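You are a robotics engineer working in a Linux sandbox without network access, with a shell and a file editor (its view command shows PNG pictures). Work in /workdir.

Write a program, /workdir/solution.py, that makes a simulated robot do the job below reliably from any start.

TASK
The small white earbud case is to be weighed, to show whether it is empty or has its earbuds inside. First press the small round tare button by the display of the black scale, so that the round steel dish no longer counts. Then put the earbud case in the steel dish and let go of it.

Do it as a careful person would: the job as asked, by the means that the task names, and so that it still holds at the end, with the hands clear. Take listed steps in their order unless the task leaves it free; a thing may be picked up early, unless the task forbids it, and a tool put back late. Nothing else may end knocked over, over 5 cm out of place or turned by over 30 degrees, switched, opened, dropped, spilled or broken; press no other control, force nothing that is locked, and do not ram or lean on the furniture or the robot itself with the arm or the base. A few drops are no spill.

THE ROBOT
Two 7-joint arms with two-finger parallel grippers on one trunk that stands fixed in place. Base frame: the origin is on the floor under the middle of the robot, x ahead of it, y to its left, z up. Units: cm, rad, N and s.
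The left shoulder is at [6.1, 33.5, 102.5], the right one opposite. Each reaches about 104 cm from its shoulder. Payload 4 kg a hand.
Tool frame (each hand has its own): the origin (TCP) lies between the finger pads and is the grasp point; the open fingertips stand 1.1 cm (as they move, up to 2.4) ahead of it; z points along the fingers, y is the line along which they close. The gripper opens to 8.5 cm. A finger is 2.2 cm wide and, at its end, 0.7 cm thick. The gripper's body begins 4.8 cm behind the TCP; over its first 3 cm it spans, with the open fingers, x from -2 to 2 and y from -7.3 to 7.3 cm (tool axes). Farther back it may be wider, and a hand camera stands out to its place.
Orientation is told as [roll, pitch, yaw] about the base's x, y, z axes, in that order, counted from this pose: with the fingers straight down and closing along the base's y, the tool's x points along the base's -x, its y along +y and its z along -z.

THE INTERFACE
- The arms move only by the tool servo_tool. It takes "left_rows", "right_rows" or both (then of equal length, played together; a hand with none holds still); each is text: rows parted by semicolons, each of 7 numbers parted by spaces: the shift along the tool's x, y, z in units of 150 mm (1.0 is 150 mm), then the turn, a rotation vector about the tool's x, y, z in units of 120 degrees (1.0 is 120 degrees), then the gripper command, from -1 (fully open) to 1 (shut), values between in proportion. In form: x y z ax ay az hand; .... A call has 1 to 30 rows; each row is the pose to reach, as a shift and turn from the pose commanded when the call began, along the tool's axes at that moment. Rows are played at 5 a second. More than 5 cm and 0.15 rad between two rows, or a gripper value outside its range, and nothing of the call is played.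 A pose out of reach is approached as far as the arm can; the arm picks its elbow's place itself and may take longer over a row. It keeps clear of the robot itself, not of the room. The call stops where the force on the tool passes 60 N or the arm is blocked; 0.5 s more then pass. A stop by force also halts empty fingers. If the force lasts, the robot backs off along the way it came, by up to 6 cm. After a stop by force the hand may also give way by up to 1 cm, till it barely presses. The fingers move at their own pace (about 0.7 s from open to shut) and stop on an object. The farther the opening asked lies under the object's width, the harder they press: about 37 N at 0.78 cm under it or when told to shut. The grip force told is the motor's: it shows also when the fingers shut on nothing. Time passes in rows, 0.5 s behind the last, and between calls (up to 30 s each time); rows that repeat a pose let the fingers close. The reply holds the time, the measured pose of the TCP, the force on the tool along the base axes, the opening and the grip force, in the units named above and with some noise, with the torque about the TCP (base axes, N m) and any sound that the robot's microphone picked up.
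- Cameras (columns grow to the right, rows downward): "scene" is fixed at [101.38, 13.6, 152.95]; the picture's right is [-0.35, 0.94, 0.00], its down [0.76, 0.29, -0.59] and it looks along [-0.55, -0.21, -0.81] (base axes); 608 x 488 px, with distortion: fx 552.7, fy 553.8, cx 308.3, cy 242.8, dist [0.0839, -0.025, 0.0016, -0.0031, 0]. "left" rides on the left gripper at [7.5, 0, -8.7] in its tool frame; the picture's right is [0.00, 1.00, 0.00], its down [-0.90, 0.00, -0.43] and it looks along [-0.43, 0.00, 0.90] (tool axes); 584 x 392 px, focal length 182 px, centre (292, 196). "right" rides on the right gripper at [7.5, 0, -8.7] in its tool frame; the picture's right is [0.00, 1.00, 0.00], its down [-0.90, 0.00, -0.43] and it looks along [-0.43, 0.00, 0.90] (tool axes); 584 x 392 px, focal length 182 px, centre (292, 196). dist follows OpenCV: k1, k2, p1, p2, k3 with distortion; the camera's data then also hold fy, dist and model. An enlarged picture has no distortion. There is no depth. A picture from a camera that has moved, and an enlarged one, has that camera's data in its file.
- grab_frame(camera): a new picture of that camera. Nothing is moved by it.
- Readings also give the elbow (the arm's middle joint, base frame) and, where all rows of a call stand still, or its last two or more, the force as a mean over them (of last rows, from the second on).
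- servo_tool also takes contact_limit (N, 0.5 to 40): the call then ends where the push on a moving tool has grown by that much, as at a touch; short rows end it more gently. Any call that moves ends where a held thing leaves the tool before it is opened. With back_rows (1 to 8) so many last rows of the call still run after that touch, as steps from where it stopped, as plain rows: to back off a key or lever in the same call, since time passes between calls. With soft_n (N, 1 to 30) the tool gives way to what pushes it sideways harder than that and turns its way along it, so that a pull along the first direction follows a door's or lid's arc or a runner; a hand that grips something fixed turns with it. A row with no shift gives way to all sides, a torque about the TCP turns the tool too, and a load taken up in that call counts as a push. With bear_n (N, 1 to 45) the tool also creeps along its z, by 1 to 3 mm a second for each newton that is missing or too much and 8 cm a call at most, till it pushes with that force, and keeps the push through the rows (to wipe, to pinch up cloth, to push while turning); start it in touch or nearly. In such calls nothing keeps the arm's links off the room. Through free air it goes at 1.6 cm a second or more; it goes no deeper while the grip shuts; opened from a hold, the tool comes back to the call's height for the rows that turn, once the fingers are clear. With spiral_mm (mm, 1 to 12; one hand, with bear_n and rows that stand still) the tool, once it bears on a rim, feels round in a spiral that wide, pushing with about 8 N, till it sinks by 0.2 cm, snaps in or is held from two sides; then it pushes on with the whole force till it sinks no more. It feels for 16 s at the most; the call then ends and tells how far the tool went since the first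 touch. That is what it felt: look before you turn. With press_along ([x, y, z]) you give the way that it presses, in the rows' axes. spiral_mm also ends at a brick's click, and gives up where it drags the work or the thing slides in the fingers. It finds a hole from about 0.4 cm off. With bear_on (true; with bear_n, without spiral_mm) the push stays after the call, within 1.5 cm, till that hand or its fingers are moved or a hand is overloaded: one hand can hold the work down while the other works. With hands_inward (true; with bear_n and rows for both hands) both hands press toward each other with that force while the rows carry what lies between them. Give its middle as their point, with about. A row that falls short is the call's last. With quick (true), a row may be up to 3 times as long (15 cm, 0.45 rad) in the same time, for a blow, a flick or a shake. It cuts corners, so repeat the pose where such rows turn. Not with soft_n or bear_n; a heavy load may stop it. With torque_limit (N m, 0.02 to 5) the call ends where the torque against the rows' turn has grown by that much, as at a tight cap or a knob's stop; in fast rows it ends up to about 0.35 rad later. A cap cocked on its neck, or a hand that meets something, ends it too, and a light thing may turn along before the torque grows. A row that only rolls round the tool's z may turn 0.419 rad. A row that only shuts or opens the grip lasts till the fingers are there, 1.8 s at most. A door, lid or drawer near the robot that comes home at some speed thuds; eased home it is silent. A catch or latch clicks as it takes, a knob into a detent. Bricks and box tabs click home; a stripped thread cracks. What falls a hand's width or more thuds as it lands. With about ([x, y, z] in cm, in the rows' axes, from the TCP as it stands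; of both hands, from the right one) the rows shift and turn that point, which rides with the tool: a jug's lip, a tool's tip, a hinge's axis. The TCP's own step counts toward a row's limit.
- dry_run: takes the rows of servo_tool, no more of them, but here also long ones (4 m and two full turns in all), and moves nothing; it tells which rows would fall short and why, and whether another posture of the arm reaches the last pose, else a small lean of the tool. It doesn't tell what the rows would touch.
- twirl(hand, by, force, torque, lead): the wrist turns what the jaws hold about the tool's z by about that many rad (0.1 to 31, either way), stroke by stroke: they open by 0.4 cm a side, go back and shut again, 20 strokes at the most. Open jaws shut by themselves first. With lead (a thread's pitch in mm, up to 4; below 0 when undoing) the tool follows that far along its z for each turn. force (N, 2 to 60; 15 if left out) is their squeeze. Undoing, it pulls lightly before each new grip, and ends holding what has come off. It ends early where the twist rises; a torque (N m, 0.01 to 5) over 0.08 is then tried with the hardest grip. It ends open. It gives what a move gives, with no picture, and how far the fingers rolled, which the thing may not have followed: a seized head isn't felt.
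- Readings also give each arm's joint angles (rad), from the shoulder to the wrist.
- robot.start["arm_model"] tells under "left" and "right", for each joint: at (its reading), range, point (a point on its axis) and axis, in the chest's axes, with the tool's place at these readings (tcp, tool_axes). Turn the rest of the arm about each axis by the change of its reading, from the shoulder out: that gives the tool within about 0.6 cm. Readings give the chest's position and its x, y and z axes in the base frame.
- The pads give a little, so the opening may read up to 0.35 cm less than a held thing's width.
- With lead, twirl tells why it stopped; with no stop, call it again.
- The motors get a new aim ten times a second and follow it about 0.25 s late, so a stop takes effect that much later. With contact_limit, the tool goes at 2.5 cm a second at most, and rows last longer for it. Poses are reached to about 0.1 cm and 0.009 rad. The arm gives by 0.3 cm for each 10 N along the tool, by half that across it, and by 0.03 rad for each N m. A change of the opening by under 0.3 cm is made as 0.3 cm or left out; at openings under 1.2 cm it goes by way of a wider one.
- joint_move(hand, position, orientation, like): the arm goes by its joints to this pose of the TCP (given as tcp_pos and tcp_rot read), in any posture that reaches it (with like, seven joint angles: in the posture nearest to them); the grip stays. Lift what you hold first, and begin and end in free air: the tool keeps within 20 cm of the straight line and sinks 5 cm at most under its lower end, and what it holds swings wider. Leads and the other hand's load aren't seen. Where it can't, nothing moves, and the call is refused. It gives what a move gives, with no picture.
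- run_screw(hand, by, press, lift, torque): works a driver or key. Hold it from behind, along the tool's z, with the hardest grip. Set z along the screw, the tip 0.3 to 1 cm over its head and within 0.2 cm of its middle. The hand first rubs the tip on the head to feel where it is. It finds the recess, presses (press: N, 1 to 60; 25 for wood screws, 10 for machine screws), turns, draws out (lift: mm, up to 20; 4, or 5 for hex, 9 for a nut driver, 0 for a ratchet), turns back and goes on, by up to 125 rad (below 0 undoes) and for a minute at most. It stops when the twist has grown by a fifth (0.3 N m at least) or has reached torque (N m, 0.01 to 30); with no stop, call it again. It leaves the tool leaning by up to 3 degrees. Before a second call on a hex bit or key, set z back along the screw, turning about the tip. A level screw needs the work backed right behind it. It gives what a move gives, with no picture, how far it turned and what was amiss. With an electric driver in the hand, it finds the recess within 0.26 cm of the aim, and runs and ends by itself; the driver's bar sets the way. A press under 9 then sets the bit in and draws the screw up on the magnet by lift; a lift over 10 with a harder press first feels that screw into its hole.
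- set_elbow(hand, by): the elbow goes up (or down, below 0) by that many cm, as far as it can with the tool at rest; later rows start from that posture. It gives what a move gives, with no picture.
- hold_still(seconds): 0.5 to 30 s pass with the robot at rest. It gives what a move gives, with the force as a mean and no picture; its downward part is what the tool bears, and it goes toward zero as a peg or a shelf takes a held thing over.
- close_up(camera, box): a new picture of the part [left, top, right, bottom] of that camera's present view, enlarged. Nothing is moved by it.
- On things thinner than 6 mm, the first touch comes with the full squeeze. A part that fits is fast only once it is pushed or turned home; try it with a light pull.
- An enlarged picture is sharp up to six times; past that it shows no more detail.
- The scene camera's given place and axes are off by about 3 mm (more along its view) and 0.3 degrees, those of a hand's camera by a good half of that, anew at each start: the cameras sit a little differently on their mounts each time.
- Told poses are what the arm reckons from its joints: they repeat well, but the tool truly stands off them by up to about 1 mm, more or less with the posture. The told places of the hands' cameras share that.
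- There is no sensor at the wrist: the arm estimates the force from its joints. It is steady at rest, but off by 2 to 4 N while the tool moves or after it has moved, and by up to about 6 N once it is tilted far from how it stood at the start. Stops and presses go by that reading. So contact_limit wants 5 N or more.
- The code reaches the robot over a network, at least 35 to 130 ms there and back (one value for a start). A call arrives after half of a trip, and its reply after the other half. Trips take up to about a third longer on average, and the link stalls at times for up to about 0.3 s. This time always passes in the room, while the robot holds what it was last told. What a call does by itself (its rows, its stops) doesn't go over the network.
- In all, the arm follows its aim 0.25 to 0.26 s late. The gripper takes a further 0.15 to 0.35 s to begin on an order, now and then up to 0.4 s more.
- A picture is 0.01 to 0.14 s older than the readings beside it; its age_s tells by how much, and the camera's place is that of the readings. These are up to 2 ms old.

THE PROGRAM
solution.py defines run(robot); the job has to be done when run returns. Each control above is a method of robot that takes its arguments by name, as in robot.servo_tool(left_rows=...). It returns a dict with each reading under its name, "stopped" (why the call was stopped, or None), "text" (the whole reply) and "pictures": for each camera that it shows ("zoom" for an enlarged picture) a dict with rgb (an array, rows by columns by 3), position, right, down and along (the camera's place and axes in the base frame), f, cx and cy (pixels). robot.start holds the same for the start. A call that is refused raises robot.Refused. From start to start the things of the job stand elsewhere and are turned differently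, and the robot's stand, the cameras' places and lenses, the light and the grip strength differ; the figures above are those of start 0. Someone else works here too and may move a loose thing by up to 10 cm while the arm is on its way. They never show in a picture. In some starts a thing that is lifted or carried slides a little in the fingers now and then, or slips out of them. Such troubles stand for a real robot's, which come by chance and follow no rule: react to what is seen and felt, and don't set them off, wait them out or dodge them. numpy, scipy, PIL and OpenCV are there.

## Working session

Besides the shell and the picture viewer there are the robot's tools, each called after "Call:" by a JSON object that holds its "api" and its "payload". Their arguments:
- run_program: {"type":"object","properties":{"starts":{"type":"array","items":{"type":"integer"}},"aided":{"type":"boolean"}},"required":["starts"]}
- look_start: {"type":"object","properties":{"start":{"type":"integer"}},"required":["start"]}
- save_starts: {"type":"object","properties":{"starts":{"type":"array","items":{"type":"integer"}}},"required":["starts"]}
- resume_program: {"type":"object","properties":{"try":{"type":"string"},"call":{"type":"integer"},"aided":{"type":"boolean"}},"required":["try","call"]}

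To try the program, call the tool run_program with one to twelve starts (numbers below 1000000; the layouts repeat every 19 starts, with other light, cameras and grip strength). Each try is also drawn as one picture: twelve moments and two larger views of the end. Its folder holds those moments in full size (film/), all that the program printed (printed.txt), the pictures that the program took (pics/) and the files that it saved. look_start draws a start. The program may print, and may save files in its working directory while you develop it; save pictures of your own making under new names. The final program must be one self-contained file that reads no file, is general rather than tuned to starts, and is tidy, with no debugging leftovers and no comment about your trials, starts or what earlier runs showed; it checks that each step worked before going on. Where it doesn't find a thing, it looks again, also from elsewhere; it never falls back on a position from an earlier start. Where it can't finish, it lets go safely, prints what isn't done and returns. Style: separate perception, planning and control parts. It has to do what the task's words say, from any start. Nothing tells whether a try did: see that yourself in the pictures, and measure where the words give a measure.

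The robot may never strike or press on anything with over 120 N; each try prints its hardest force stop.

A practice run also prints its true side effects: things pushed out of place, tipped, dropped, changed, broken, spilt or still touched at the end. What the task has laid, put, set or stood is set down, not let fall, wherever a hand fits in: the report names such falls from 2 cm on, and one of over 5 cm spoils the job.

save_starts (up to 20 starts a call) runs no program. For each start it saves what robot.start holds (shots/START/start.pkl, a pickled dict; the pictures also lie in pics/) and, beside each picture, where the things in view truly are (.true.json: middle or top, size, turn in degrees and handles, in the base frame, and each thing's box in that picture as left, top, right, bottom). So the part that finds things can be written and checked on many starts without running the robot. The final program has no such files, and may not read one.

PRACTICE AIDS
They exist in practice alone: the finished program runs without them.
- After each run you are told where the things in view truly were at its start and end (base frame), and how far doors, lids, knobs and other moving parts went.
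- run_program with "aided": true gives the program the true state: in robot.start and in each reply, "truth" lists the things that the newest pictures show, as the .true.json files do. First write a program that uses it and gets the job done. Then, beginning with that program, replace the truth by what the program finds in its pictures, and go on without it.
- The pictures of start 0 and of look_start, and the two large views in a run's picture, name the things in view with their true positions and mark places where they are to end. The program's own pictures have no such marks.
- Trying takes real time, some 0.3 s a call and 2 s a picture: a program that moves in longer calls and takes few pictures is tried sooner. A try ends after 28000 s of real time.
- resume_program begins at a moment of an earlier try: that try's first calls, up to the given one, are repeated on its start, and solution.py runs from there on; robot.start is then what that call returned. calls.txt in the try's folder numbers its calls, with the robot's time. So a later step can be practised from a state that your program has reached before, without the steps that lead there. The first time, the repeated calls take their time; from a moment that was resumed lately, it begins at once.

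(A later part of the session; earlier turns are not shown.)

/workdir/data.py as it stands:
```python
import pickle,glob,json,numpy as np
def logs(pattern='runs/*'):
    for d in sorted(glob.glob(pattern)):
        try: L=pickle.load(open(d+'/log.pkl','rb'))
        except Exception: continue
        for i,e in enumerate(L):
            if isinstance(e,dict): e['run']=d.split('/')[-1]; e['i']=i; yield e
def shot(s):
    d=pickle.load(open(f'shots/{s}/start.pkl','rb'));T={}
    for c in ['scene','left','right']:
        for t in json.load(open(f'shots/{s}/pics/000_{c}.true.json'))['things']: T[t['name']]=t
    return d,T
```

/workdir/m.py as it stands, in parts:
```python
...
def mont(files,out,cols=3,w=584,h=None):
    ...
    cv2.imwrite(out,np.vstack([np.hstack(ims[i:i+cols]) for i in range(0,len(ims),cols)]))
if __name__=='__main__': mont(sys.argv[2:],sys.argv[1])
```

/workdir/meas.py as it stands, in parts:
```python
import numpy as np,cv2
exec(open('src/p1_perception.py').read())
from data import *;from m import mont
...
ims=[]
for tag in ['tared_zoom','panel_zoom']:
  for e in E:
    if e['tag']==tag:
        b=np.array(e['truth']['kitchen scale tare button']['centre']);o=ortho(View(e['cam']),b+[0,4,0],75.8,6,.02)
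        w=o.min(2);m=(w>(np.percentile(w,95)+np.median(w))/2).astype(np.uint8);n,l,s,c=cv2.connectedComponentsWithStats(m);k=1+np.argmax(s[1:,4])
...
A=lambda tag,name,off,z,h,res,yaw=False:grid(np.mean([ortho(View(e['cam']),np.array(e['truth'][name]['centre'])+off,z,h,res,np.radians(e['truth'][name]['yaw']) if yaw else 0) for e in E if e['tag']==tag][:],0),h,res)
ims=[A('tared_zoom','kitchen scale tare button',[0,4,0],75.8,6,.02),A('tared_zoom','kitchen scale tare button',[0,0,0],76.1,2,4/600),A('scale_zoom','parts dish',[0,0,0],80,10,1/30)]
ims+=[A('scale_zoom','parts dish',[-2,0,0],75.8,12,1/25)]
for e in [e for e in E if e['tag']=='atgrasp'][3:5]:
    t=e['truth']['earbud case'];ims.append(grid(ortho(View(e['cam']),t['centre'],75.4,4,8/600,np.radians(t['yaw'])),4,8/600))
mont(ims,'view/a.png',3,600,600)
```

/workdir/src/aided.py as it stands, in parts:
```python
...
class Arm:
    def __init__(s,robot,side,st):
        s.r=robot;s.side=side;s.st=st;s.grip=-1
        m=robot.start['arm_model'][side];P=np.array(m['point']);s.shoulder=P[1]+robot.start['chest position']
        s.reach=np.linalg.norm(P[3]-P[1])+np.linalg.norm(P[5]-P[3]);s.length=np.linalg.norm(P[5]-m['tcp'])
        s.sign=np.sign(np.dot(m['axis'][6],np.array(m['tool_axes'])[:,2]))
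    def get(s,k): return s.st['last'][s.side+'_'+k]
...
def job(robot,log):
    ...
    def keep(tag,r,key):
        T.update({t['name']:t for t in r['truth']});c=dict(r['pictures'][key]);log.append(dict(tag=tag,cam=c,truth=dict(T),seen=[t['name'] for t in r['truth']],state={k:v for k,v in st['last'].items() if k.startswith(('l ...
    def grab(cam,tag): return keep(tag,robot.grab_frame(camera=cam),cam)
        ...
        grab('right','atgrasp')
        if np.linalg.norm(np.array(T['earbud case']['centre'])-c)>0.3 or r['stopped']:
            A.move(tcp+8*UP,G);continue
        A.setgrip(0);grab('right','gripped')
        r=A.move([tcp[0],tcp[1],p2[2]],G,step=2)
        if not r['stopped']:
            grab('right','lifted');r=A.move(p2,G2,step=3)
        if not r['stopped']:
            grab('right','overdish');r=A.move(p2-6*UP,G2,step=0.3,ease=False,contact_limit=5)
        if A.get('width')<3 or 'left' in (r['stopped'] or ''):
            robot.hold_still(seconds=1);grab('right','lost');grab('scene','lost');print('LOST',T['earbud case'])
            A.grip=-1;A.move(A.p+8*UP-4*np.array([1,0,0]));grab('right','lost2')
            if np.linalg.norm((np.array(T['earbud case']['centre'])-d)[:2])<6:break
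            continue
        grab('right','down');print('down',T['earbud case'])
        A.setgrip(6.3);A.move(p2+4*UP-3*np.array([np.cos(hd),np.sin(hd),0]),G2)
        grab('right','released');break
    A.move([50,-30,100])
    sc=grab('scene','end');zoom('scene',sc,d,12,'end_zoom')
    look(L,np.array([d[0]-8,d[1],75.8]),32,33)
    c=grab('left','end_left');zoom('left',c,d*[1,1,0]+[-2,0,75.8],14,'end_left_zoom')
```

View /workdir/view/a.png

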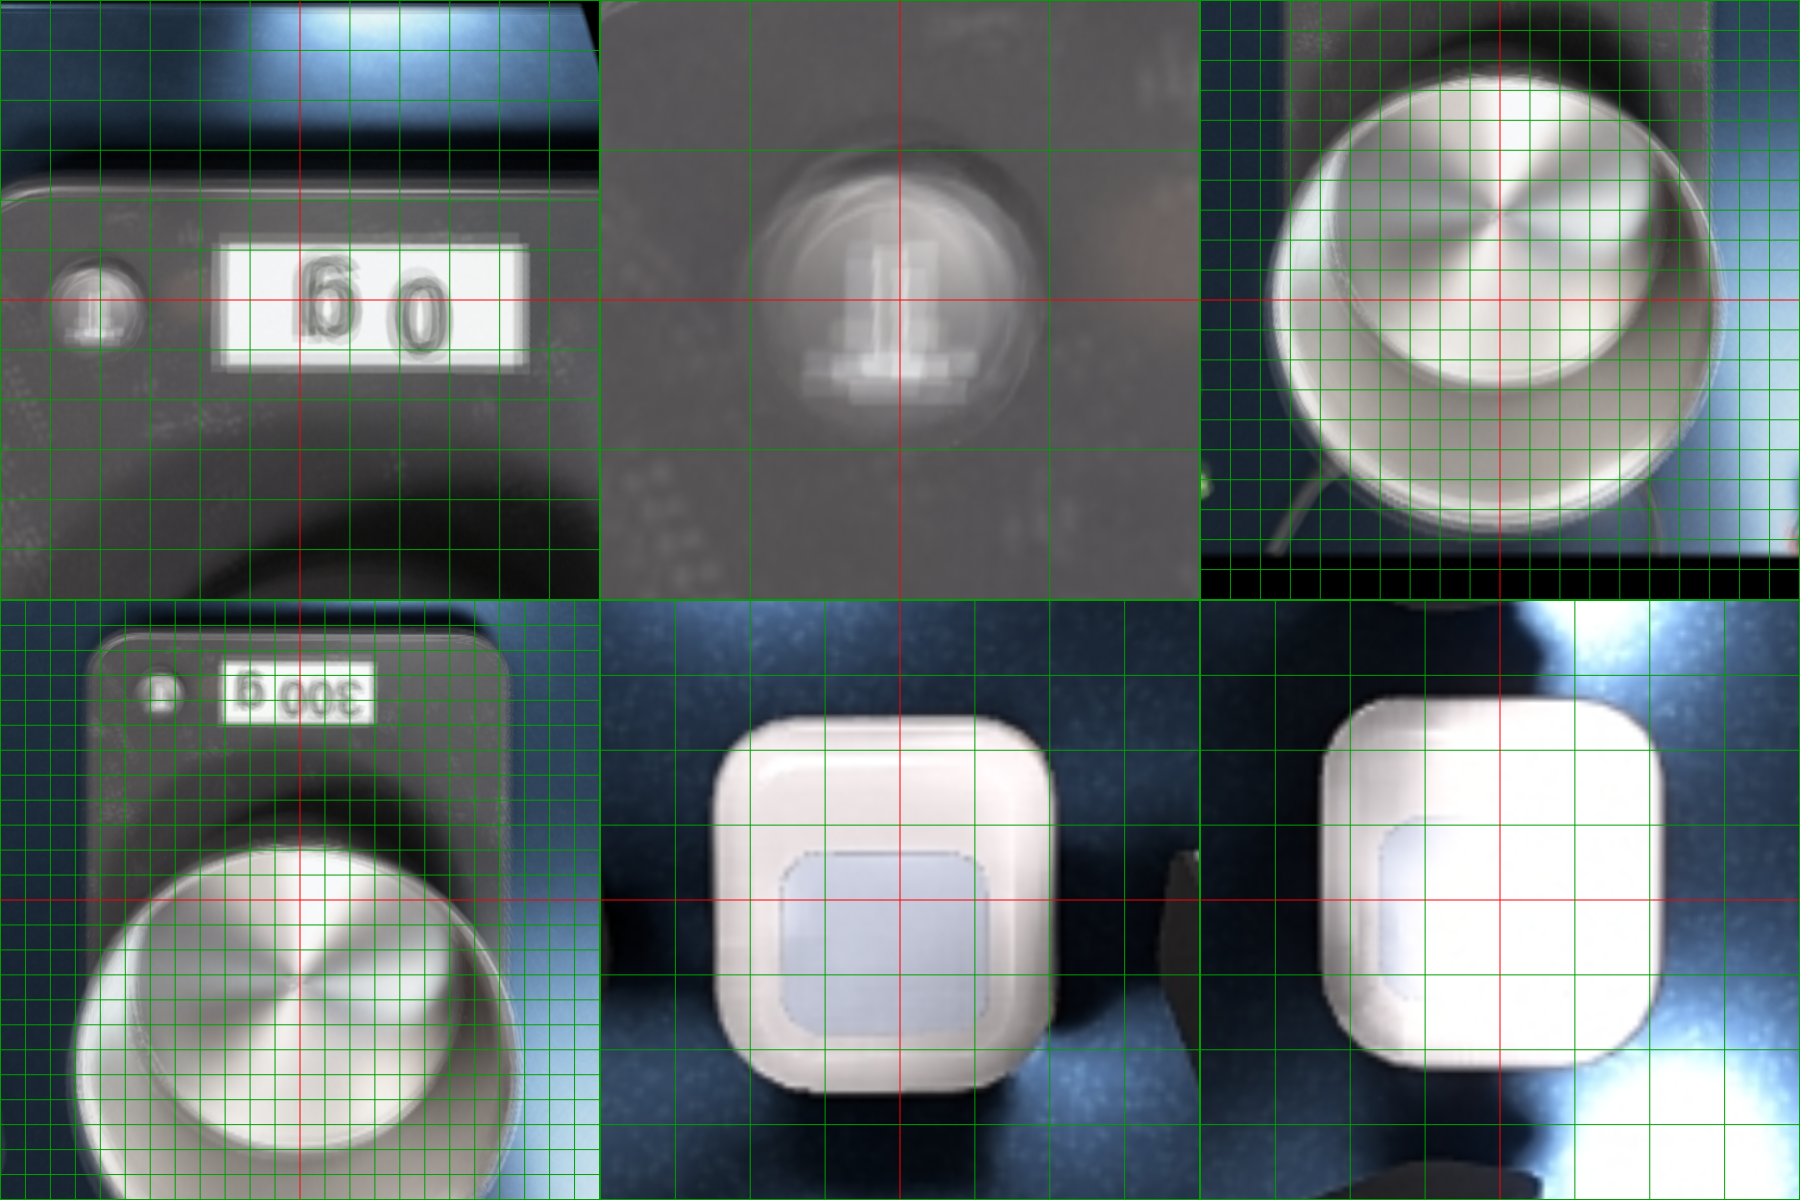

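```bash
cd /workdir; cat > src/p0_head.py <<'E'
"""Tare a kitchen scale, then set an earbud case down in the steel dish on it.

Lengths are in cm and angles in rad, in the robot's base frame. The pose of a
thing is [x, y, z, yaw]; the pose of a hand is a position and a matrix of axes.
"""
from dataclasses import dataclass
from itertools import product

import cv2
import numpy as np
from scipy.spatial.transform import Rotation

# ======================================================================
# Shapes of the things
# ======================================================================

CASE_SIZE = np.array([5.0, 4.6, 2.0])
CASE_CORNER, CASE_EDGE = 1.35, 0.6      # radii of its corners and of its edges

SCALE_SIZE = np.array([22.0, 17.0, 1.8])
# Places on the scale count from the display's middle, with x toward the dish.
DISPLAY_SIZE = np.array([2.4, 6.0])
SCALE_MIDDLE = np.array([8.6, 0.0, 0.0])
BUTTON_TOP = np.array([0.0, -5.5, 0.3])
BUTTON_RADIUS, BUTTON_TRAVEL = 0.9, 0.15

DISH_RADIUS, DISH_HEIGHT, DISH_DEPTH = 7.5, 4.2, 2.8

WORKSPACE_MIDDLE, WORKSPACE_HALF = np.array([72.0, 0.0]), np.array([38.0, 65.0])
RIM_HEIGHTS = np.arange(66.0, 96.0, 1.25)

UP = np.array([0.0, 0.0, 1.0])


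def turn(axis, angle):
    return Rotation.from_euler(axis, angle).as_matrix()


def level(angle):
    """The horizontal unit vector at this angle from the base's x."""
    return np.array([np.cos(angle), np.sin(angle), 0.0])


def bearing(vector):
    return np.arctan2(vector[1], vector[0])


def wrap(angle, period=2 * np.pi):
    return (angle + period / 2) % period - period / 2


def apart(a, b):
    """Horizontal distance between points."""
    return np.linalg.norm(np.asarray(a)[..., :2] - np.asarray(b)[..., :2], axis=-1)


def to_base(pose, points):
    return np.asarray(points) @ turn("z", pose[3]).T + pose[:3]


def to_local(pose, points):
    return (np.asarray(points) - pose[:3]) @ turn("z", pose[3])


@dataclass
class Scale:
    """Where the scale and its dish stand."""

    display: np.ndarray     # pose of the display's middle
    rim: np.ndarray         # middle of the dish's rim

    @property
    def desk_height(self):
        return self.display[2] - SCALE_SIZE[2]

    @property
    def dish_floor(self):
        return self.rim - DISH_DEPTH * UP

    def beyond_edge(self, points):
        """Horizontal distance from the scale's platform; below zero over it."""
        excess = np.abs(to_local(self.display, points) - SCALE_MIDDLE)[..., :2] - SCALE_SIZE[:2] / 2
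        return np.linalg.norm(np.maximum(excess, 0), axis=-1) + np.minimum(excess.max(axis=-1), 0)

    def in_dish(self, point):
        return apart(point, self.rim) < DISH_RADIUS - 1.5

    def surface_under(self, point):
        if self.in_dish(point):
            return self.dish_floor[2]
        return self.display[2] if self.beyond_edge(point[:3]) < 0 else self.desk_height

    def set_platform_height(self, height):
        self.display[2] = height
        self.rim[2] = height + DISH_HEIGHT


E
cat > src/p1_perception.py <<'E'
# ======================================================================
# Perception: pictures in, poses out
# ======================================================================

class View:
    """One picture together with the camera that took it."""

    def __init__(self, picture):
        self.position = np.asarray(picture["position"], float)
        self.axes = np.array([picture["right"], picture["down"], picture["along"]], float)
        self.focal = np.array([picture["f"], picture.get("fy", picture["f"])], float)
        self.centre = np.array([picture["cx"], picture["cy"]], float) - 0.5
        self.dist = picture.get("dist")
        self.rgb = cv2.GaussianBlur(np.asarray(picture["rgb"], np.float32), (0, 0), 0.6)
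        self.whiteness = self.rgb.min(axis=2)
        self.size = np.array(self.whiteness.shape[::-1])

    def project(self, points):
        """Pixels of points; far outside the picture for those that the lens cannot see."""
        local = (np.asarray(points, float) - self.position) @ self.axes.T
        depth = np.maximum(local[..., 2], 1e-3)
        x, y = local[..., 0] / depth, local[..., 1] / depth
        r2 = np.minimum(x * x + y * y, 100)
        unseen = r2 > (9 if self.dist is None else 1.2)
        if self.dist is not None:
            k1, k2, p1, p2, k3 = self.dist
            gain = 1 + r2 * (k1 + r2 * (k2 + r2 * k3))
            x, y = (x * gain + 2 * p1 * x * y + p2 * (r2 + 2 * x * x),
                    y * gain + p1 * (r2 + 2 * y * y) + 2 * p2 * x * y)
        return np.where(unseen[..., None], -1e4, np.stack([x, y], axis=-1) * self.focal + self.centre)

    def shows(self, point):
        pixel = self.project(point)
        return bool(np.all((pixel >= 0) & (pixel < self.size)))

    def pixels_per_cm(self, point):
        return self.focal[0] / max((point - self.position) @ self.axes[2], 1.0)

    def sample(self, pixels, colour=False):
        """Whiteness (or colour) at a 2-D array of pixels; NaN outside the picture."""
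        pixels = pixels.astype(np.float32)
        return cv2.remap(self.rgb if colour else self.whiteness, pixels[..., 0], pixels[..., 1],
                         cv2.INTER_LINEAR, borderValue=(np.nan,) * 3)

    def from_above(self, pose, half, step, colour=False):
        """The level plane round a pose as if seen from above, and the points of that map."""
        xs, ys = (np.arange(-h, h + step / 2, step) for h in np.broadcast_to(half, 2))
        points = to_base(pose, np.stack(np.meshgrid(xs, ys, [0.0], indexing="ij"), axis=-1)[:, :, 0])
        return self.sample(self.project(points), colour), points

    def box_round(self, point, radius):
        """The part of the picture that holds a level square round the point, or None."""
        corners = self.project(point + radius * np.array([[1, 1, 0], [1, -1, 0], [-1, 1, 0], [-1, -1, 0]]))
        if not self.shows(point):
            return None
        low, high = np.clip(corners.min(axis=0), 0, self.size), np.clip(corners.max(axis=0), 0, self.size)
        return [int(v) for v in (*low, *high)] if np.all(high - low > 12) else None


@dataclass
class Sighting:
    pose: np.ndarray
    support: float          # share of the outline that lies on a sharp edge in the pictures


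# ---- outlines

def circle(radius, count=96):
    return radius * np.array([level(a) for a in np.linspace(0, 2 * np.pi, count, endpoint=False)])


def rounded_rectangle(size, radius, z=0.0):
    corners = [(1, 1), (-1, 1), (-1, -1), (1, -1)]
    return np.array([np.append((size[:2] / 2 - radius) * corner, z) + radius * level((k + part) * np.pi / 2)
                     for k, corner in enumerate(corners) for part in np.linspace(0, 1, 7)])


def spread_evenly(loop, spacing_of, count):
    """Points along a closed loop, at equal distances along its counterpart spacing_of."""
    loop, spacing_of = np.vstack([loop, loop[:1]]), np.vstack([spacing_of, spacing_of[:1]])
    run = np.append(0, np.cumsum(np.linalg.norm(np.diff(spacing_of, axis=0), axis=1)))
    marks = np.linspace(0, run[-1], count, endpoint=False)
    return np.stack([np.interp(marks, run, loop[:, k]) for k in range(3)], axis=1)


def case_surface():
    """Points on the lit part of the case, which leaves out its shaded underside."""
    rings = []
    for slope in np.radians([-30, -0.1, 0.1, 30, 60, 90]):
        inset = CASE_EDGE * (1 - np.cos(slope))
        z = np.sign(slope) * (CASE_SIZE[2] / 2 - CASE_EDGE) + CASE_EDGE * np.sin(slope)
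        rings.append(rounded_rectangle(CASE_SIZE - 2 * inset, CASE_CORNER - inset, z))
    return np.vstack(rings)


CASE_SURFACE = case_surface()
RIM_LOOP = circle(DISH_RADIUS)
DISPLAY_LOOP = spread_evenly(*[rounded_rectangle(DISPLAY_SIZE, 0.05)] * 2, 64)


def case_outline(view, pose):
    pixels = view.project(to_base(pose, CASE_SURFACE))
    hull = cv2.convexHull(pixels.astype(np.float32), returnPoints=False).ravel()
    return spread_evenly(CASE_SURFACE[hull], pixels[hull], 64)


def rim_outline(view, pose):
    return RIM_LOOP


def display_outline(view, pose):
    return DISPLAY_LOOP


# ---- matching outlines to edges

def ring_response(flat, radius, blur, noise, bright_inside):
    """For each cell of a map, how well edges round it form a ring (radius and blur in cells)."""
    smooth = cv2.GaussianBlur(flat, (0, 0), 0.8)
    slope = np.nan_to_num(np.gradient(smooth, axis=0) + 1j * np.gradient(smooth, axis=1))
    order = 1 if bright_inside else 2
    field = (-slope / (np.abs(slope) + noise)) ** order
    span = np.arange(-int(radius + 3 * blur), int(radius + 3 * blur) + 1)
    offset = span[:, None] + 1j * span[None, :]
    weight = np.exp(-0.5 * ((np.abs(offset) - radius) / blur) ** 2)
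    kernel = weight / weight.sum() * np.exp(1j * order * np.angle(offset))
    return sum(cv2.filter2D(np.float32(part(field)), -1, np.float32(part(kernel)), borderType=cv2.BORDER_CONSTANT)
               for part in (np.real, np.imag))


def peaks(response, points, count, spacing):
    """The points of a map's highest local maxima."""
    top = (response >= cv2.dilate(response, np.ones((spacing, spacing)))) & (response > 0.02)
    return points[top][np.argsort(-response[top])[:count]]


def edges_near(view, points, reach, contrast, bright_inside):
    """Search across a projected loop for sharp edges, which soft glare does not have.

    Returns the loop's pixels and outward normals, the distance to each edge and
    whether there is one, and the length in pixels that counts as one unit.
    """
    pixels = view.project(points)
    tangent = np.roll(pixels, -1, axis=0) - np.roll(pixels, 1, axis=0)
    tangent /= np.linalg.norm(tangent, axis=1, keepdims=True) + 1e-9
    normal = tangent[:, ::-1] * [1, -1]
    normal *= np.sign(np.sum(normal * (pixels - pixels.mean(axis=0))))
    scale = view.pixels_per_cm(points.mean(axis=0))
    unit = max(1.0, 0.07 * scale)
    count = int(np.ceil(2 * max(reach * scale / unit, 1.5)))
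    steps = np.arange(-count - 8, count + 9) / 2
    across = pixels[:, None] + unit * steps[None, :, None] * normal[:, None]
    profile = np.mean([view.sample(across + k * unit * tangent[:, None]) for k in (-1, 0, 1)], axis=0)
    drop = np.nan_to_num(profile[:, :-4] - profile[:, 4:])
    drop = np.maximum(drop, 0) if bright_inside else np.abs(drop)
    sharp = drop[:, 6:-6] - np.maximum(np.minimum(drop[:, :-12], drop[:, 12:]), 0)
    steps = steps[8:-8]
    best = np.argmax(sharp * (1 - 0.5 * (2 * steps / count) ** 2), axis=1)
    rows = np.arange(len(best))
    before, at, after = (drop[rows, best + k] for k in (5, 6, 7))
    between = np.clip(0.5 * (after - before) / np.maximum(2 * at - before - after, 1e-3), -1, 1)
    found = (sharp[rows, best] > contrast) & (at >= np.maximum(before, after) * 0.85)
    return pixels, normal, unit * (steps[best] + between / 2), found, unit


def fit_outline(views, outline, pose, free, reach, contrast=14, bright_inside=True, slack=1.0):
    """Move the free parts of a pose until the thing's outline lies on edges in the views."""
    pose = np.array(pose, float)
    nudges = 0.01 * np.eye(4)[list(free)]
    for span in reach * np.array([1, 1, 0.6, 0.4, 0.25, 0.2]):
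        slopes, gaps, support = [], [], []
        for view in views:
            loop = outline(view, pose)
            pixels, normal, gap, found, unit = edges_near(view, to_base(pose, loop), span, contrast, bright_inside)
            moved = np.array([view.project(to_base(pose + nudge, loop)) - pixels for nudge in nudges])
            trust = max(0.5 * span * view.pixels_per_cm(pose[:3]), 0.7 * unit)
            weight = found / np.sqrt(1 + (gap / trust) ** 2) / unit
            slopes.append((moved * normal).sum(axis=2).T / 0.01 * weight[:, None])
            gaps.append(gap * weight)
            support.append(np.mean(found & (np.abs(gap) < slack * unit)))
        slopes, gaps = np.vstack(slopes), np.concatenate(gaps)
        pose[list(free)] += np.linalg.solve(slopes.T @ slopes + 4 * np.eye(len(free)), slopes.T @ gaps)
    return Sighting(pose, max(support))


# ---- the scale

def find_dish(views):
    """Search the workspace, height by height, for the rim on which the views agree."""
    step, best = 0.35, []
    for height in RIM_HEIGHTS:
        total = 0
        for view in views:
            flat, points = view.from_above(np.append(WORKSPACE_MIDDLE, [height, 0]), WORKSPACE_HALF, step)
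            total = total + np.maximum(ring_response(flat, (DISH_RADIUS - 0.15) / step, 0.9, 3, False), 0)
        best.append((total.max(), points.reshape(-1, 3)[total.argmax()]))
    return refit_dish(views, max(best, key=lambda entry: entry[0])[1], free=(0, 1, 2))


def refit_dish(views, rim, free=(0, 1)):
    seen = fit_outline(views, rim_outline, np.append(rim, 0), free, reach=1.0, slack=2.0)
    return seen.pose[:3] if seen.support > 0.5 else None


def track_dish(view, rim, radius):
    """Find the rim again at its known height, within a radius of where it was."""
    step = 0.2
    flat, points = view.from_above(np.append(rim, 0), radius + DISH_RADIUS + 1, step)
    response = ring_response(flat, (DISH_RADIUS - 0.15) / step, 1.2, 3, False)
    response[apart(points, rim) > radius] = 0
    return refit_dish([view], points.reshape(-1, 3)[response.argmax()])


def find_display(view, rim):
    """Search all round the dish for the bright rectangle of the display."""
    step = 0.1
    inner, outer = np.round(DISPLAY_SIZE / step).astype(int), np.round(DISPLAY_SIZE / step).astype(int) + 10
    guesses = []
    for yaw in np.radians(np.arange(0, 360, 12)):
        middle = np.append(rim - 11 * level(yaw) - DISH_HEIGHT * UP, yaw)
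        flat, points = view.from_above(middle, (5.0, 8.0), step)
        flat = np.nan_to_num(flat, nan=128)
        core, whole = (cv2.boxFilter(flat, -1, tuple(size[::-1]), normalize=False) for size in (inner, outer))
        response = core / inner.prod() - (whole - core) / (outer.prod() - inner.prod())
        guesses.append((response.max(), np.append(points.reshape(-1, 3)[response.argmax()], yaw)))
    guesses.sort(key=lambda entry: -entry[0])
    seen = max((fit_display(view, pose) for _, pose in guesses[:8]), key=lambda s: s.support)
    return seen.pose if seen.support > 0.75 else None


def fit_display(view, pose):
    return fit_outline([view], display_outline, pose, (0, 1, 3), reach=0.8, slack=1.5)


def find_button(view, display):
    """The top of the round button with its white T beside the display, or None."""
    step = 0.04
    span = np.arange(-1.2, 1.2 + step / 2, step)
    x, y = span[:, None], span[None, :]
    letter = (np.abs(x - 0.41) < 0.11) & (np.abs(y) < 0.46) | (np.abs(x) < 0.5) & (np.abs(y) < 0.13)
    pattern = np.float32(letter + 0.4 * (np.hypot(x, y) < BUTTON_RADIUS))
    flat, points = view.from_above(np.append(to_base(display, BUTTON_TOP), display[3]), 2.4, step)
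    if np.isnan(flat).all():
        return None
    flat = np.nan_to_num(flat, nan=np.nanmedian(flat))
    flat, pattern = (cv2.GaussianBlur(m, (0, 0), 1.5) - cv2.GaussianBlur(m, (0, 0), 10) for m in (flat, pattern))
    response = cv2.matchTemplate(flat, pattern, cv2.TM_CCOEFF_NORMED)
    row, column = np.array(np.unravel_index(response.argmax(), response.shape)) + len(span) // 2
    return points[row, column] if response.max() > 0.55 else None


def read_display(view, display):
    """"zero" or "weight" for what the display shows; None where it cannot be made out."""
    seen = fit_display(view, display)
    step = 0.03
    flat, _ = view.from_above(seen.pose, DISPLAY_SIZE / 2 - 0.12, step)
    if seen.support < 0.85 or np.isnan(flat).any():
        return None
    ink, paper = np.percentile(flat, [2, 75])
    _, labels, boxes, _ = cv2.connectedComponentsWithStats(np.uint8(flat < (ink + paper) / 2))
    signs = sorted((k for k in range(1, len(boxes)) if boxes[k, 4] * step ** 2 > 0.08), key=lambda k: boxes[k, 0])
    if paper - ink < 35 or len(signs) < 2:
        return None
    first, last = boxes[signs[0]], boxes[signs[-1]]
    if abs((first[0] + last[0] + last[2]) - flat.shape[1]) * step > 0.6:
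        return None     # the text is centred, so some of it is washed out or hidden
    # Along the map's columns the unit comes first and the digits follow.
    left, top, width, height, _ = last
    digit = labels[top:top + height, left:left + width] == signs[-1]
    hollow = not digit[height // 3:-height // 3, width // 2].any()
    even = np.mean(digit == digit[::-1, ::-1]) > 0.8 and np.mean(digit == digit[::-1]) > 0.8
    return "zero" if len(signs) == 2 and hollow and even else "weight"


# ---- the case

def white_share(view, pose):
    """How much of the top of a case at this pose would be white in the view."""
    top = np.append(pose[:3] + CASE_SIZE[2] / 2 * UP, pose[3])
    rgb, _ = view.from_above(top, CASE_SIZE[:2] / 2 - 0.7, 0.2, colour=True)
    low, high = np.nan_to_num(rgb.min(axis=2)), np.nan_to_num(rgb.max(axis=2))
    return float(np.mean((low > 105) & (low > 0.72 * high)))


def fit_case(view, point, yaws=np.radians([0, 45, 90, 135]), **edge_options):
    """The best fit of the case's outline near a point."""
    fits = (fit_outline([view], case_outline, np.append(point, yaw), (0, 1, 3), 0.9, **edge_options) for yaw in yaws)
    seen = max(fits, key=lambda s: s.support)
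    return Sighting(seen.pose, seen.support if white_share(view, seen.pose) > 0.8 else 0.0)


def find_cases(view, scale, near=WORKSPACE_MIDDLE, half=WORKSPACE_HALF):
    """Whatever looks like the case on the desk or on the scale's platform, best first."""
    step, found = 0.2, []
    flat, points = view.from_above(np.append(near[:2], [scale.desk_height + 1.3, 0]), half, step)
    response = ring_response(flat, 2.65 / step, 1.8, 15, True)
    for point in peaks(response, points, 14, 15):
        ray = (point - view.position) / (point - view.position)[2]
        for surface in (scale.desk_height, scale.display[2]):
            start = point + ray * (surface - scale.desk_height) - 0.3 * UP
            beyond = scale.beyond_edge(start)
            if not scale.in_dish(start) and (beyond < 1 if surface > scale.desk_height else beyond > -1):
                found.append(fit_case(view, start))
    return sorted((s for s in found if s.support > 0.45), key=lambda s: -s.support)


def find_case_in_dish(view, scale):
    """The best fit of the case on the dish's floor, which may be as bright as the case."""
    step = 0.1
    flat, points = view.from_above(np.append(scale.dish_floor + 1.3 * UP, 0), DISH_RADIUS, step)
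    response = ring_response(flat, 2.65 / step, 3, 2, False)
    response[apart(points, scale.rim) > 4] = 0
    fits = [fit_case(view, point - 0.3 * UP, contrast=5, bright_inside=False, slack=1.5)
            for point in peaks(response, points, 4, 9)]
    return max(fits, key=lambda s: s.support, default=Sighting(None, 0.0))


E
cat > t1.py <<'E'
exec(open('src/p0_head.py').read()+open('src/p1_perception.py').read())
from data import *
import time,sys
np.set_printoptions(precision=2,suppress=True)
def tscale(T):
    d=np.array(T['parts dish']['centre']);b=np.array(T['kitchen scale tare button']['centre'])
    return Scale(np.array([b[0],b[1]+5.5,75.8,0]),np.array([d[0],d[1],80.]))
def rep(S,T):
    c=T['earbud case'];good=[s for s in S if apart(s.pose,c['centre'])<2];bad=[s for s in S if apart(s.pose,c['centre'])>=2]
    return (('%.2f d%.2f y%3.0f'%(good[0].support,apart(good[0].pose,c['centre']),wrap(np.degrees(good[0].pose[3])-c['yaw'],180))) if good else '      --       ')+(' BAD %.2f %s'%(bad[0].support,bad[0].pose[:2].round()) if bad else '')
if __name__=='__main__':
  for s in map(int,sys.argv[1:]):
    d,T=shot(s);V={k:View(p) for k,p in d['pictures'].items()};t=time.time()
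    r=find_dish(list(V.values()));sc=tscale(T);t1=time.time()-t
    print(s,'dish',None if r is None else r-sc.rim,'%.1fs'%t1,' | '.join(k[0]+' '+rep(find_cases(V[k],sc),T) for k in ('scene','right','left')),'%.1fs'%(time.time()-t-t1))
E
python3 t1.py $(seq 0 19)
```

```text
0 dish [ 0.14 -0.15 -0.07] 1.1s s 0.94 d0.23 y  0 | r 0.86 d0.50 y-88 BAD 0.75 [ 93. -46.] | l 0.89 d0.30 y -1 BAD 0.66 [108.  31.] 0.7s
1 dish [-0.32  0.09  0.34] 1.2s s 1.00 d0.78 y -0 | r 1.00 d0.23 y -1 BAD 0.73 [ 96. -10.] | l 1.00 d0.31 y  0 BAD 0.72 [101.  30.] 0.9s
2 dish [-0.6  -0.01 -1.21] 1.2s s 1.00 d0.83 y  0 | r       --        BAD 0.72 [ 92. -41.] | l 0.80 d0.28 y -3 BAD 0.66 [ 92. -50.] 0.8s
3 dish [-0.36  0.67 -0.06] 1.2s s 1.00 d0.76 y -1 BAD 0.50 [44. 57.] | r 1.00 d0.08 y  0 BAD 0.69 [ 87. -46.] | l 1.00 d0.30 y  1 BAD 0.75 [90. 34.] 0.7s
4 dish [ 0.05 -0.32 -0.04] 1.2s s 1.00 d0.62 y  0 | r 1.00 d0.34 y  0 BAD 0.81 [ 92. -10.] | l 1.00 d0.11 y -1 BAD 0.56 [98. 36.] 0.7s
5 dish [ 0.25 -0.18 -0.32] 1.2s s 1.00 d0.40 y -0 | r 1.00 d0.17 y  2 BAD 0.73 [ 87. -46.] | l 1.00 d0.12 y -2 BAD 0.69 [ 87. -48.] 0.7s
6 dish [-0.3  -0.16  0.11] 1.3s s 1.00 d0.62 y  1 | r 0.98 d0.13 y -1 BAD 0.72 [ 82. -41.] | l 0.97 d0.16 y -4 BAD 0.61 [ 82. -43.] 0.7s
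7 dish [-0.38 -0.46 -0.  ] 1.3s s 0.92 d0.59 y -0 BAD 0.48 [ 58. -29.] | r 0.97 d0.42 y -8 BAD 0.73 [ 92. -45.] | l       --        BAD 0.61 [88. 60.] 0.8s
8 dish [-0.25  0.37  0.17] 1.2s s 0.94 d0.51 y -0 BAD 0.53 [ 83. -54.] | r 1.00 d0.33 y  1 BAD 0.58 [87. 36.] | l 1.00 d0.56 y -1 BAD 0.62 [ 87. -49.] 0.8s
9 dish [-0.17 -0.76  0.07] 1.2s s 0.97 d1.07 y  1 | r 0.92 d0.34 y  0 BAD 0.77 [ 92. -46.] | l 0.98 d0.29 y -0 BAD 0.69 [ 92. -54.] 0.8s
10 dish [ 0.   -0.45  0.05] 1.2s s 0.95 d0.43 y -0 | r 0.98 d0.14 y  0 BAD 0.73 [ 87. -36.] | l 1.00 d0.49 y -0 BAD 0.75 [87. 38.] 0.8s
11 dish [-0.55 -0.32  0.42] 1.3s s 0.75 d0.76 y  2 BAD 0.61 [65. 55.] | r 1.00 d0.15 y 89 BAD 0.72 [ 87. -46.] | l 1.00 d0.51 y  3 BAD 0.70 [ 87. -54.] 0.8s
12 dish [-0.35  0.28  0.27] 1.2s s 0.94 d0.59 y  2 BAD 0.52 [99. -9.] | r 1.00 d0.53 y  2 BAD 0.75 [ 93. -36.] | l 1.00 d0.14 y  3 BAD 0.66 [ 92. -44.] 0.8s
13 dish [-0.01 -0.13 -0.51] 1.2s s 0.81 d0.46 y  1 BAD 0.64 [72. 54.] | r 0.98 d0.32 y  1 BAD 0.77 [ 92. -46.] | l 0.88 d0.51 y 83 BAD 0.64 [ 91. -62.] 0.7s
14 dish [-0.29 -0.42  0.03] 0.9s s 1.00 d0.73 y -0 BAD 0.48 [ 89. -20.] | r 1.00 d0.19 y -0 BAD 0.69 [ 90. -20.] | l 1.00 d0.45 y -2 BAD 0.73 [ 81. -30.] 0.6s
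15 dish [-0.11 -0.03  0.15] 0.8s s 1.00 d0.54 y -0 BAD 0.53 [58. 46.] | r 0.97 d0.18 y  0 BAD 0.64 [ 43. -29.] | l       --        BAD 0.70 [105.  32.] 0.6s
16 dish [ 0.08 -0.39  0.12] 0.8s s 1.00 d0.54 y -1 BAD 0.52 [67. 16.] | r 1.00 d0.15 y  7 BAD 0.75 [ 92. -41.] | l 1.00 d0.29 y -2 BAD 0.86 [105.  38.] 0.6s
17 dish [-0.09 -0.26  0.14] 1.3s s       --        BAD 0.45 [ 90. -20.] | r 0.97 d0.21 y  7 BAD 0.59 [ 80. -61.] | l       --        BAD 0.69 [ 82. -38.] 0.7s
18 dish [ 0.29 -0.18  0.14] 1.3s s 0.95 d0.32 y  0 | r 1.00 d0.06 y -2 BAD 0.73 [ 92. -36.] | l 0.81 d0.98 y  8 BAD 0.98 [107.  42.] 0.8s
19 dish [ 0.56 -0.1  -0.33] 1.3s s 0.95 d0.81 y -1 | r 1.00 d0.21 y -2 BAD 0.72 [ 40. -16.] | l 1.00 d0.37 y  2 BAD 0.83 [106.  32.] 0.8s
```

```bash
cd /workdir; cat > t2.py <<'E'
from t1 import *
E=list(logs(sys.argv[1]));runs=sorted({e['run'] for e in E})
for run in runs:
    L=[e for e in E if e['run']==run];s=int(run.split('start')[1]);print(run)
    for e in L:
        v=View(e['cam']);T=e['truth'];sc=tscale(T);tag=e['tag'];o=None
        b=np.array(T['kitchen scale tare button']['handles'][0])
        if tag=='scale_zoom':
            d,_=shot(s);V=[View(p) for p in d['pictures'].values()];r0=find_dish(V)
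            r=refit_dish([v,V[0]],track_dish(v,r0,4),(0,1,2));r1=refit_dish([v],r,(0,1,2));dp=find_display(v,r);bt=find_button(v,dp)
            o=(r-sc.rim,r1-sc.rim,dp-sc.display,bt-b,read_display(v,dp))
        elif tag in('panel_zoom','tared_zoom','end_left_zoom'):
            bt=find_button(v,sc.display);o=(None if bt is None else bt-b,read_display(v,sc.display))
            if tag=='tared_zoom' or o[1]!='weight' or bt is None: pass
            else: o=None
        elif tag in('hover','atgrasp','lost','lost2'):
            o=rep(find_cases(v,sc,np.array(T['earbud case']['centre']),15),T)
        elif tag in('overdish','lifted'):
            r=track_dish(v,sc.rim,10);o=(None if r is None else r-sc.rim,)
        if tag in('end_zoom','released','scale_zoom'):
            s_=find_case_in_dish(v,sc);o=(o,'indish',round(s_.support,2),None if s_.pose is None else round(float(apart(s_.pose,T['earbud case']['centre'])),1))
        if o is not None: print('  ',tag,str(o).replace('array','').replace('np.float64',''))
E
python3 t2.py 'runs/004*' | cut -c1-200
```

```text
004_start1
   scale_zoom ((([-0.27, -0.04,  0.27]), ([-0.04, -0.09,  0.04]), ([-0.13, -0.1 ,  0.27, -0.  ]), ([-0.15, -0.02,  0.27]), 'weight'), 'indish', (0.58), 32.7)
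   tared_zoom (([ 0.04, -0.08,  0.  ]), 'zero')
   hover 1.00 d0.20 y  0
   atgrasp       --       
   hover 1.00 d0.04 y  0 BAD 0.52 [ 62. -27.]
   atgrasp 0.50 d0.09 y  1
   lost 0.83 d0.07 y -1
   lost 1.00 d0.73 y -0
   lost2 0.98 d0.09 y -0 BAD 0.52 [66. -9.]
   hover 1.00 d0.19 y  0
   atgrasp 0.73 d0.10 y  0
   lifted (None,)
   overdish (([-0.06,  0.04,  0.  ]),)
   released (None, 'indish', (0.31), 3.2)
   end_zoom (None, 'indish', (0.92), 0.7)
004_start12
   scale_zoom ((([-0.14,  0.15,  0.18]), ([-0.  ,  0.14,  0.05]), ([-0.01,  0.12,  0.18,  0.  ]), ([-0.05,  0.2 ,  0.18]), 'weight'), 'indish', (0.59), 45.3)
   tared_zoom (([0.04, 0.12, 0.  ]), 'zero')
   hover 1.00 d0.17 y  1 BAD 0.61 [ 92. -36.]
   atgrasp 0.98 d0.20 y  1
   lost       --       
   lost 1.00 d0.63 y -0 BAD 0.50 [ 88. -42.]
   lost2 1.00 d0.19 y -0 BAD 0.59 [ 90. -36.]
   hover 1.00 d0.26 y -1 BAD 0.55 [ 91. -36.]
   atgrasp 0.80 d0.28 y -0
   lifted (None,)
   overdish (([-0.11,  0.17,  0.  ]),)
   released (None, 'indish', (0.31), 4.2)
   end_zoom (None, 'indish', (0.72), 0.6)
004_start15
   scale_zoom ((([-0.05, -0.04,  0.23]), ([-0.06, -0.04,  0.24]), ([ 0.02, -0.07,  0.23,  0.  ]), ([-0.  , -0.03,  0.23]), 'weight'), 'indish', (0.55), 17.5)
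   tared_zoom (([ 0.08, -0.08,  0.  ]), 'zero')
   hover 0.98 d0.22 y -1
   atgrasp 0.50 d0.26 y  1
   lifted (([ 0.34, -0.33,  0.  ]),)
   overdish (([ 0.19, -0.05,  0.  ]),)
   released (None, 'indish', (0.34), 3.2)
   end_zoom (None, 'indish', (0.7), 0.4)
004_start17
   scale_zoom ((([0.04, 0.02, 0.22]), ([0.11, 0.03, 0.15]), ([ 0.12,  0.04,  0.22, -0.  ]), ([0.07, 0.08, 0.22]), 'weight'), 'indish', (0.55), 22.0)
   tared_zoom (([0.2 , 0.04, 0.  ]), 'zero')
   hover 1.00 d0.16 y  0 BAD 0.66 [ 77. -19.]
   atgrasp 0.73 d0.10 y -1
   lifted (([0.07, 0.11, 0.  ]),)
   overdish (None,)
   released (None, 'indish', (0.3), 4.1)
   end_zoom (None, 'indish', (0.83), 0.4)
004_start18
   scale_zoom ((([ 0.18, -0.3 ,  0.17]), ([-0.02, -0.33,  0.37]), ([ 0.17, -0.28,  0.17, -0.01]), ([ 0.09, -0.23,  0.17]), 'weight'), 'indish', (0.56), 29.4)
   tared_zoom (([ 0.16, -0.28,  0.  ]), 'zero')
   hover 1.00 d0.07 y  0
   atgrasp 0.92 d0.07 y  0
   lifted (None,)
   overdish (([-0.07,  0.03,  0.  ]),)
   released (None, 'indish', (0.31), 3.7)
   end_zoom (None, 'indish', (0.8), 0.2)
004_start2
   scale_zoom ((([ 0.08, -0.02, -0.12]), ([ 0.02, -0.01, -0.06]), ([ 0.13,  0.02, -0.12, -0.  ]), ([ 0.07,  0.02, -0.12]), 'weight'), 'indish', (0.53), 22.1)
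   tared_zoom (([0.  , 0.12, 0.  ]), 'zero')
   hover 1.00 d0.14 y -0
   atgrasp 0.50 d0.18 y  0
   lifted (([ 0.1 , -0.19,  0.  ]),)
   overdish (([0.19, 0.04, 0.  ]),)
   released (None, 'indish', (0.31), 4.0)
   end_zoom (None, 'indish', (0.84), 0.8)
004_start4
   scale_zoom ((([ 0.04, -0.27,  0.02]), ([-0.08, -0.25,  0.13]), ([ 0.06, -0.24,  0.02, -0.  ]), ([-0.  , -0.2 ,  0.02]), 'weight'), 'indish', (0.52), 41.7)
   tared_zoom (([ 0.04, -0.24,  0.  ]), 'zero')
   hover 1.00 d0.21 y -0
   atgrasp 0.94 d0.20 y -0
   lifted (None,)
   overdish (([0.14, 0.04, 0.  ]),)
   released (None, 'indish', (0.36), 3.3)
   end_zoom (None, 'indish', (0.94), 0.3)
004_start7
   scale_zoom ((([-0.22, -0.13, -0.08]), ([-0.19, -0.13, -0.1 ]), ([-0.14, -0.14, -0.08,  0.  ]), ([-0.16, -0.14, -0.08]), 'weight'), 'indish', (0.58), 28.1)
   tared_zoom (([-0.16, -0.08,  0.  ]), 'zero')
   hover 0.97 d0.30 y -0
   atgrasp 0.81 d0.20 y  1
   lifted (None,)
   overdish (([ 0.26, -0.13,  0.  ]),)
   released (None, 'indish', (0.33), 3.5)
   end_zoom (None, 'indish', (0.66), 0.6)
```

```bash
cd /workdir; python3 -c "
from data import *;from m import mont
E=list(logs('runs/004*'))
f=lambda t,n:[e['cam']['rgb'][60:300,112:472,::-1].copy() for e in E if e['tag']==t][:n]
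mont(f('atgrasp',10)+f('gripped',5)+f('overdish',5)+f('down',2)+f('released',3),'view/a.png',5,360,240)
"
```

```text
(no output)
```

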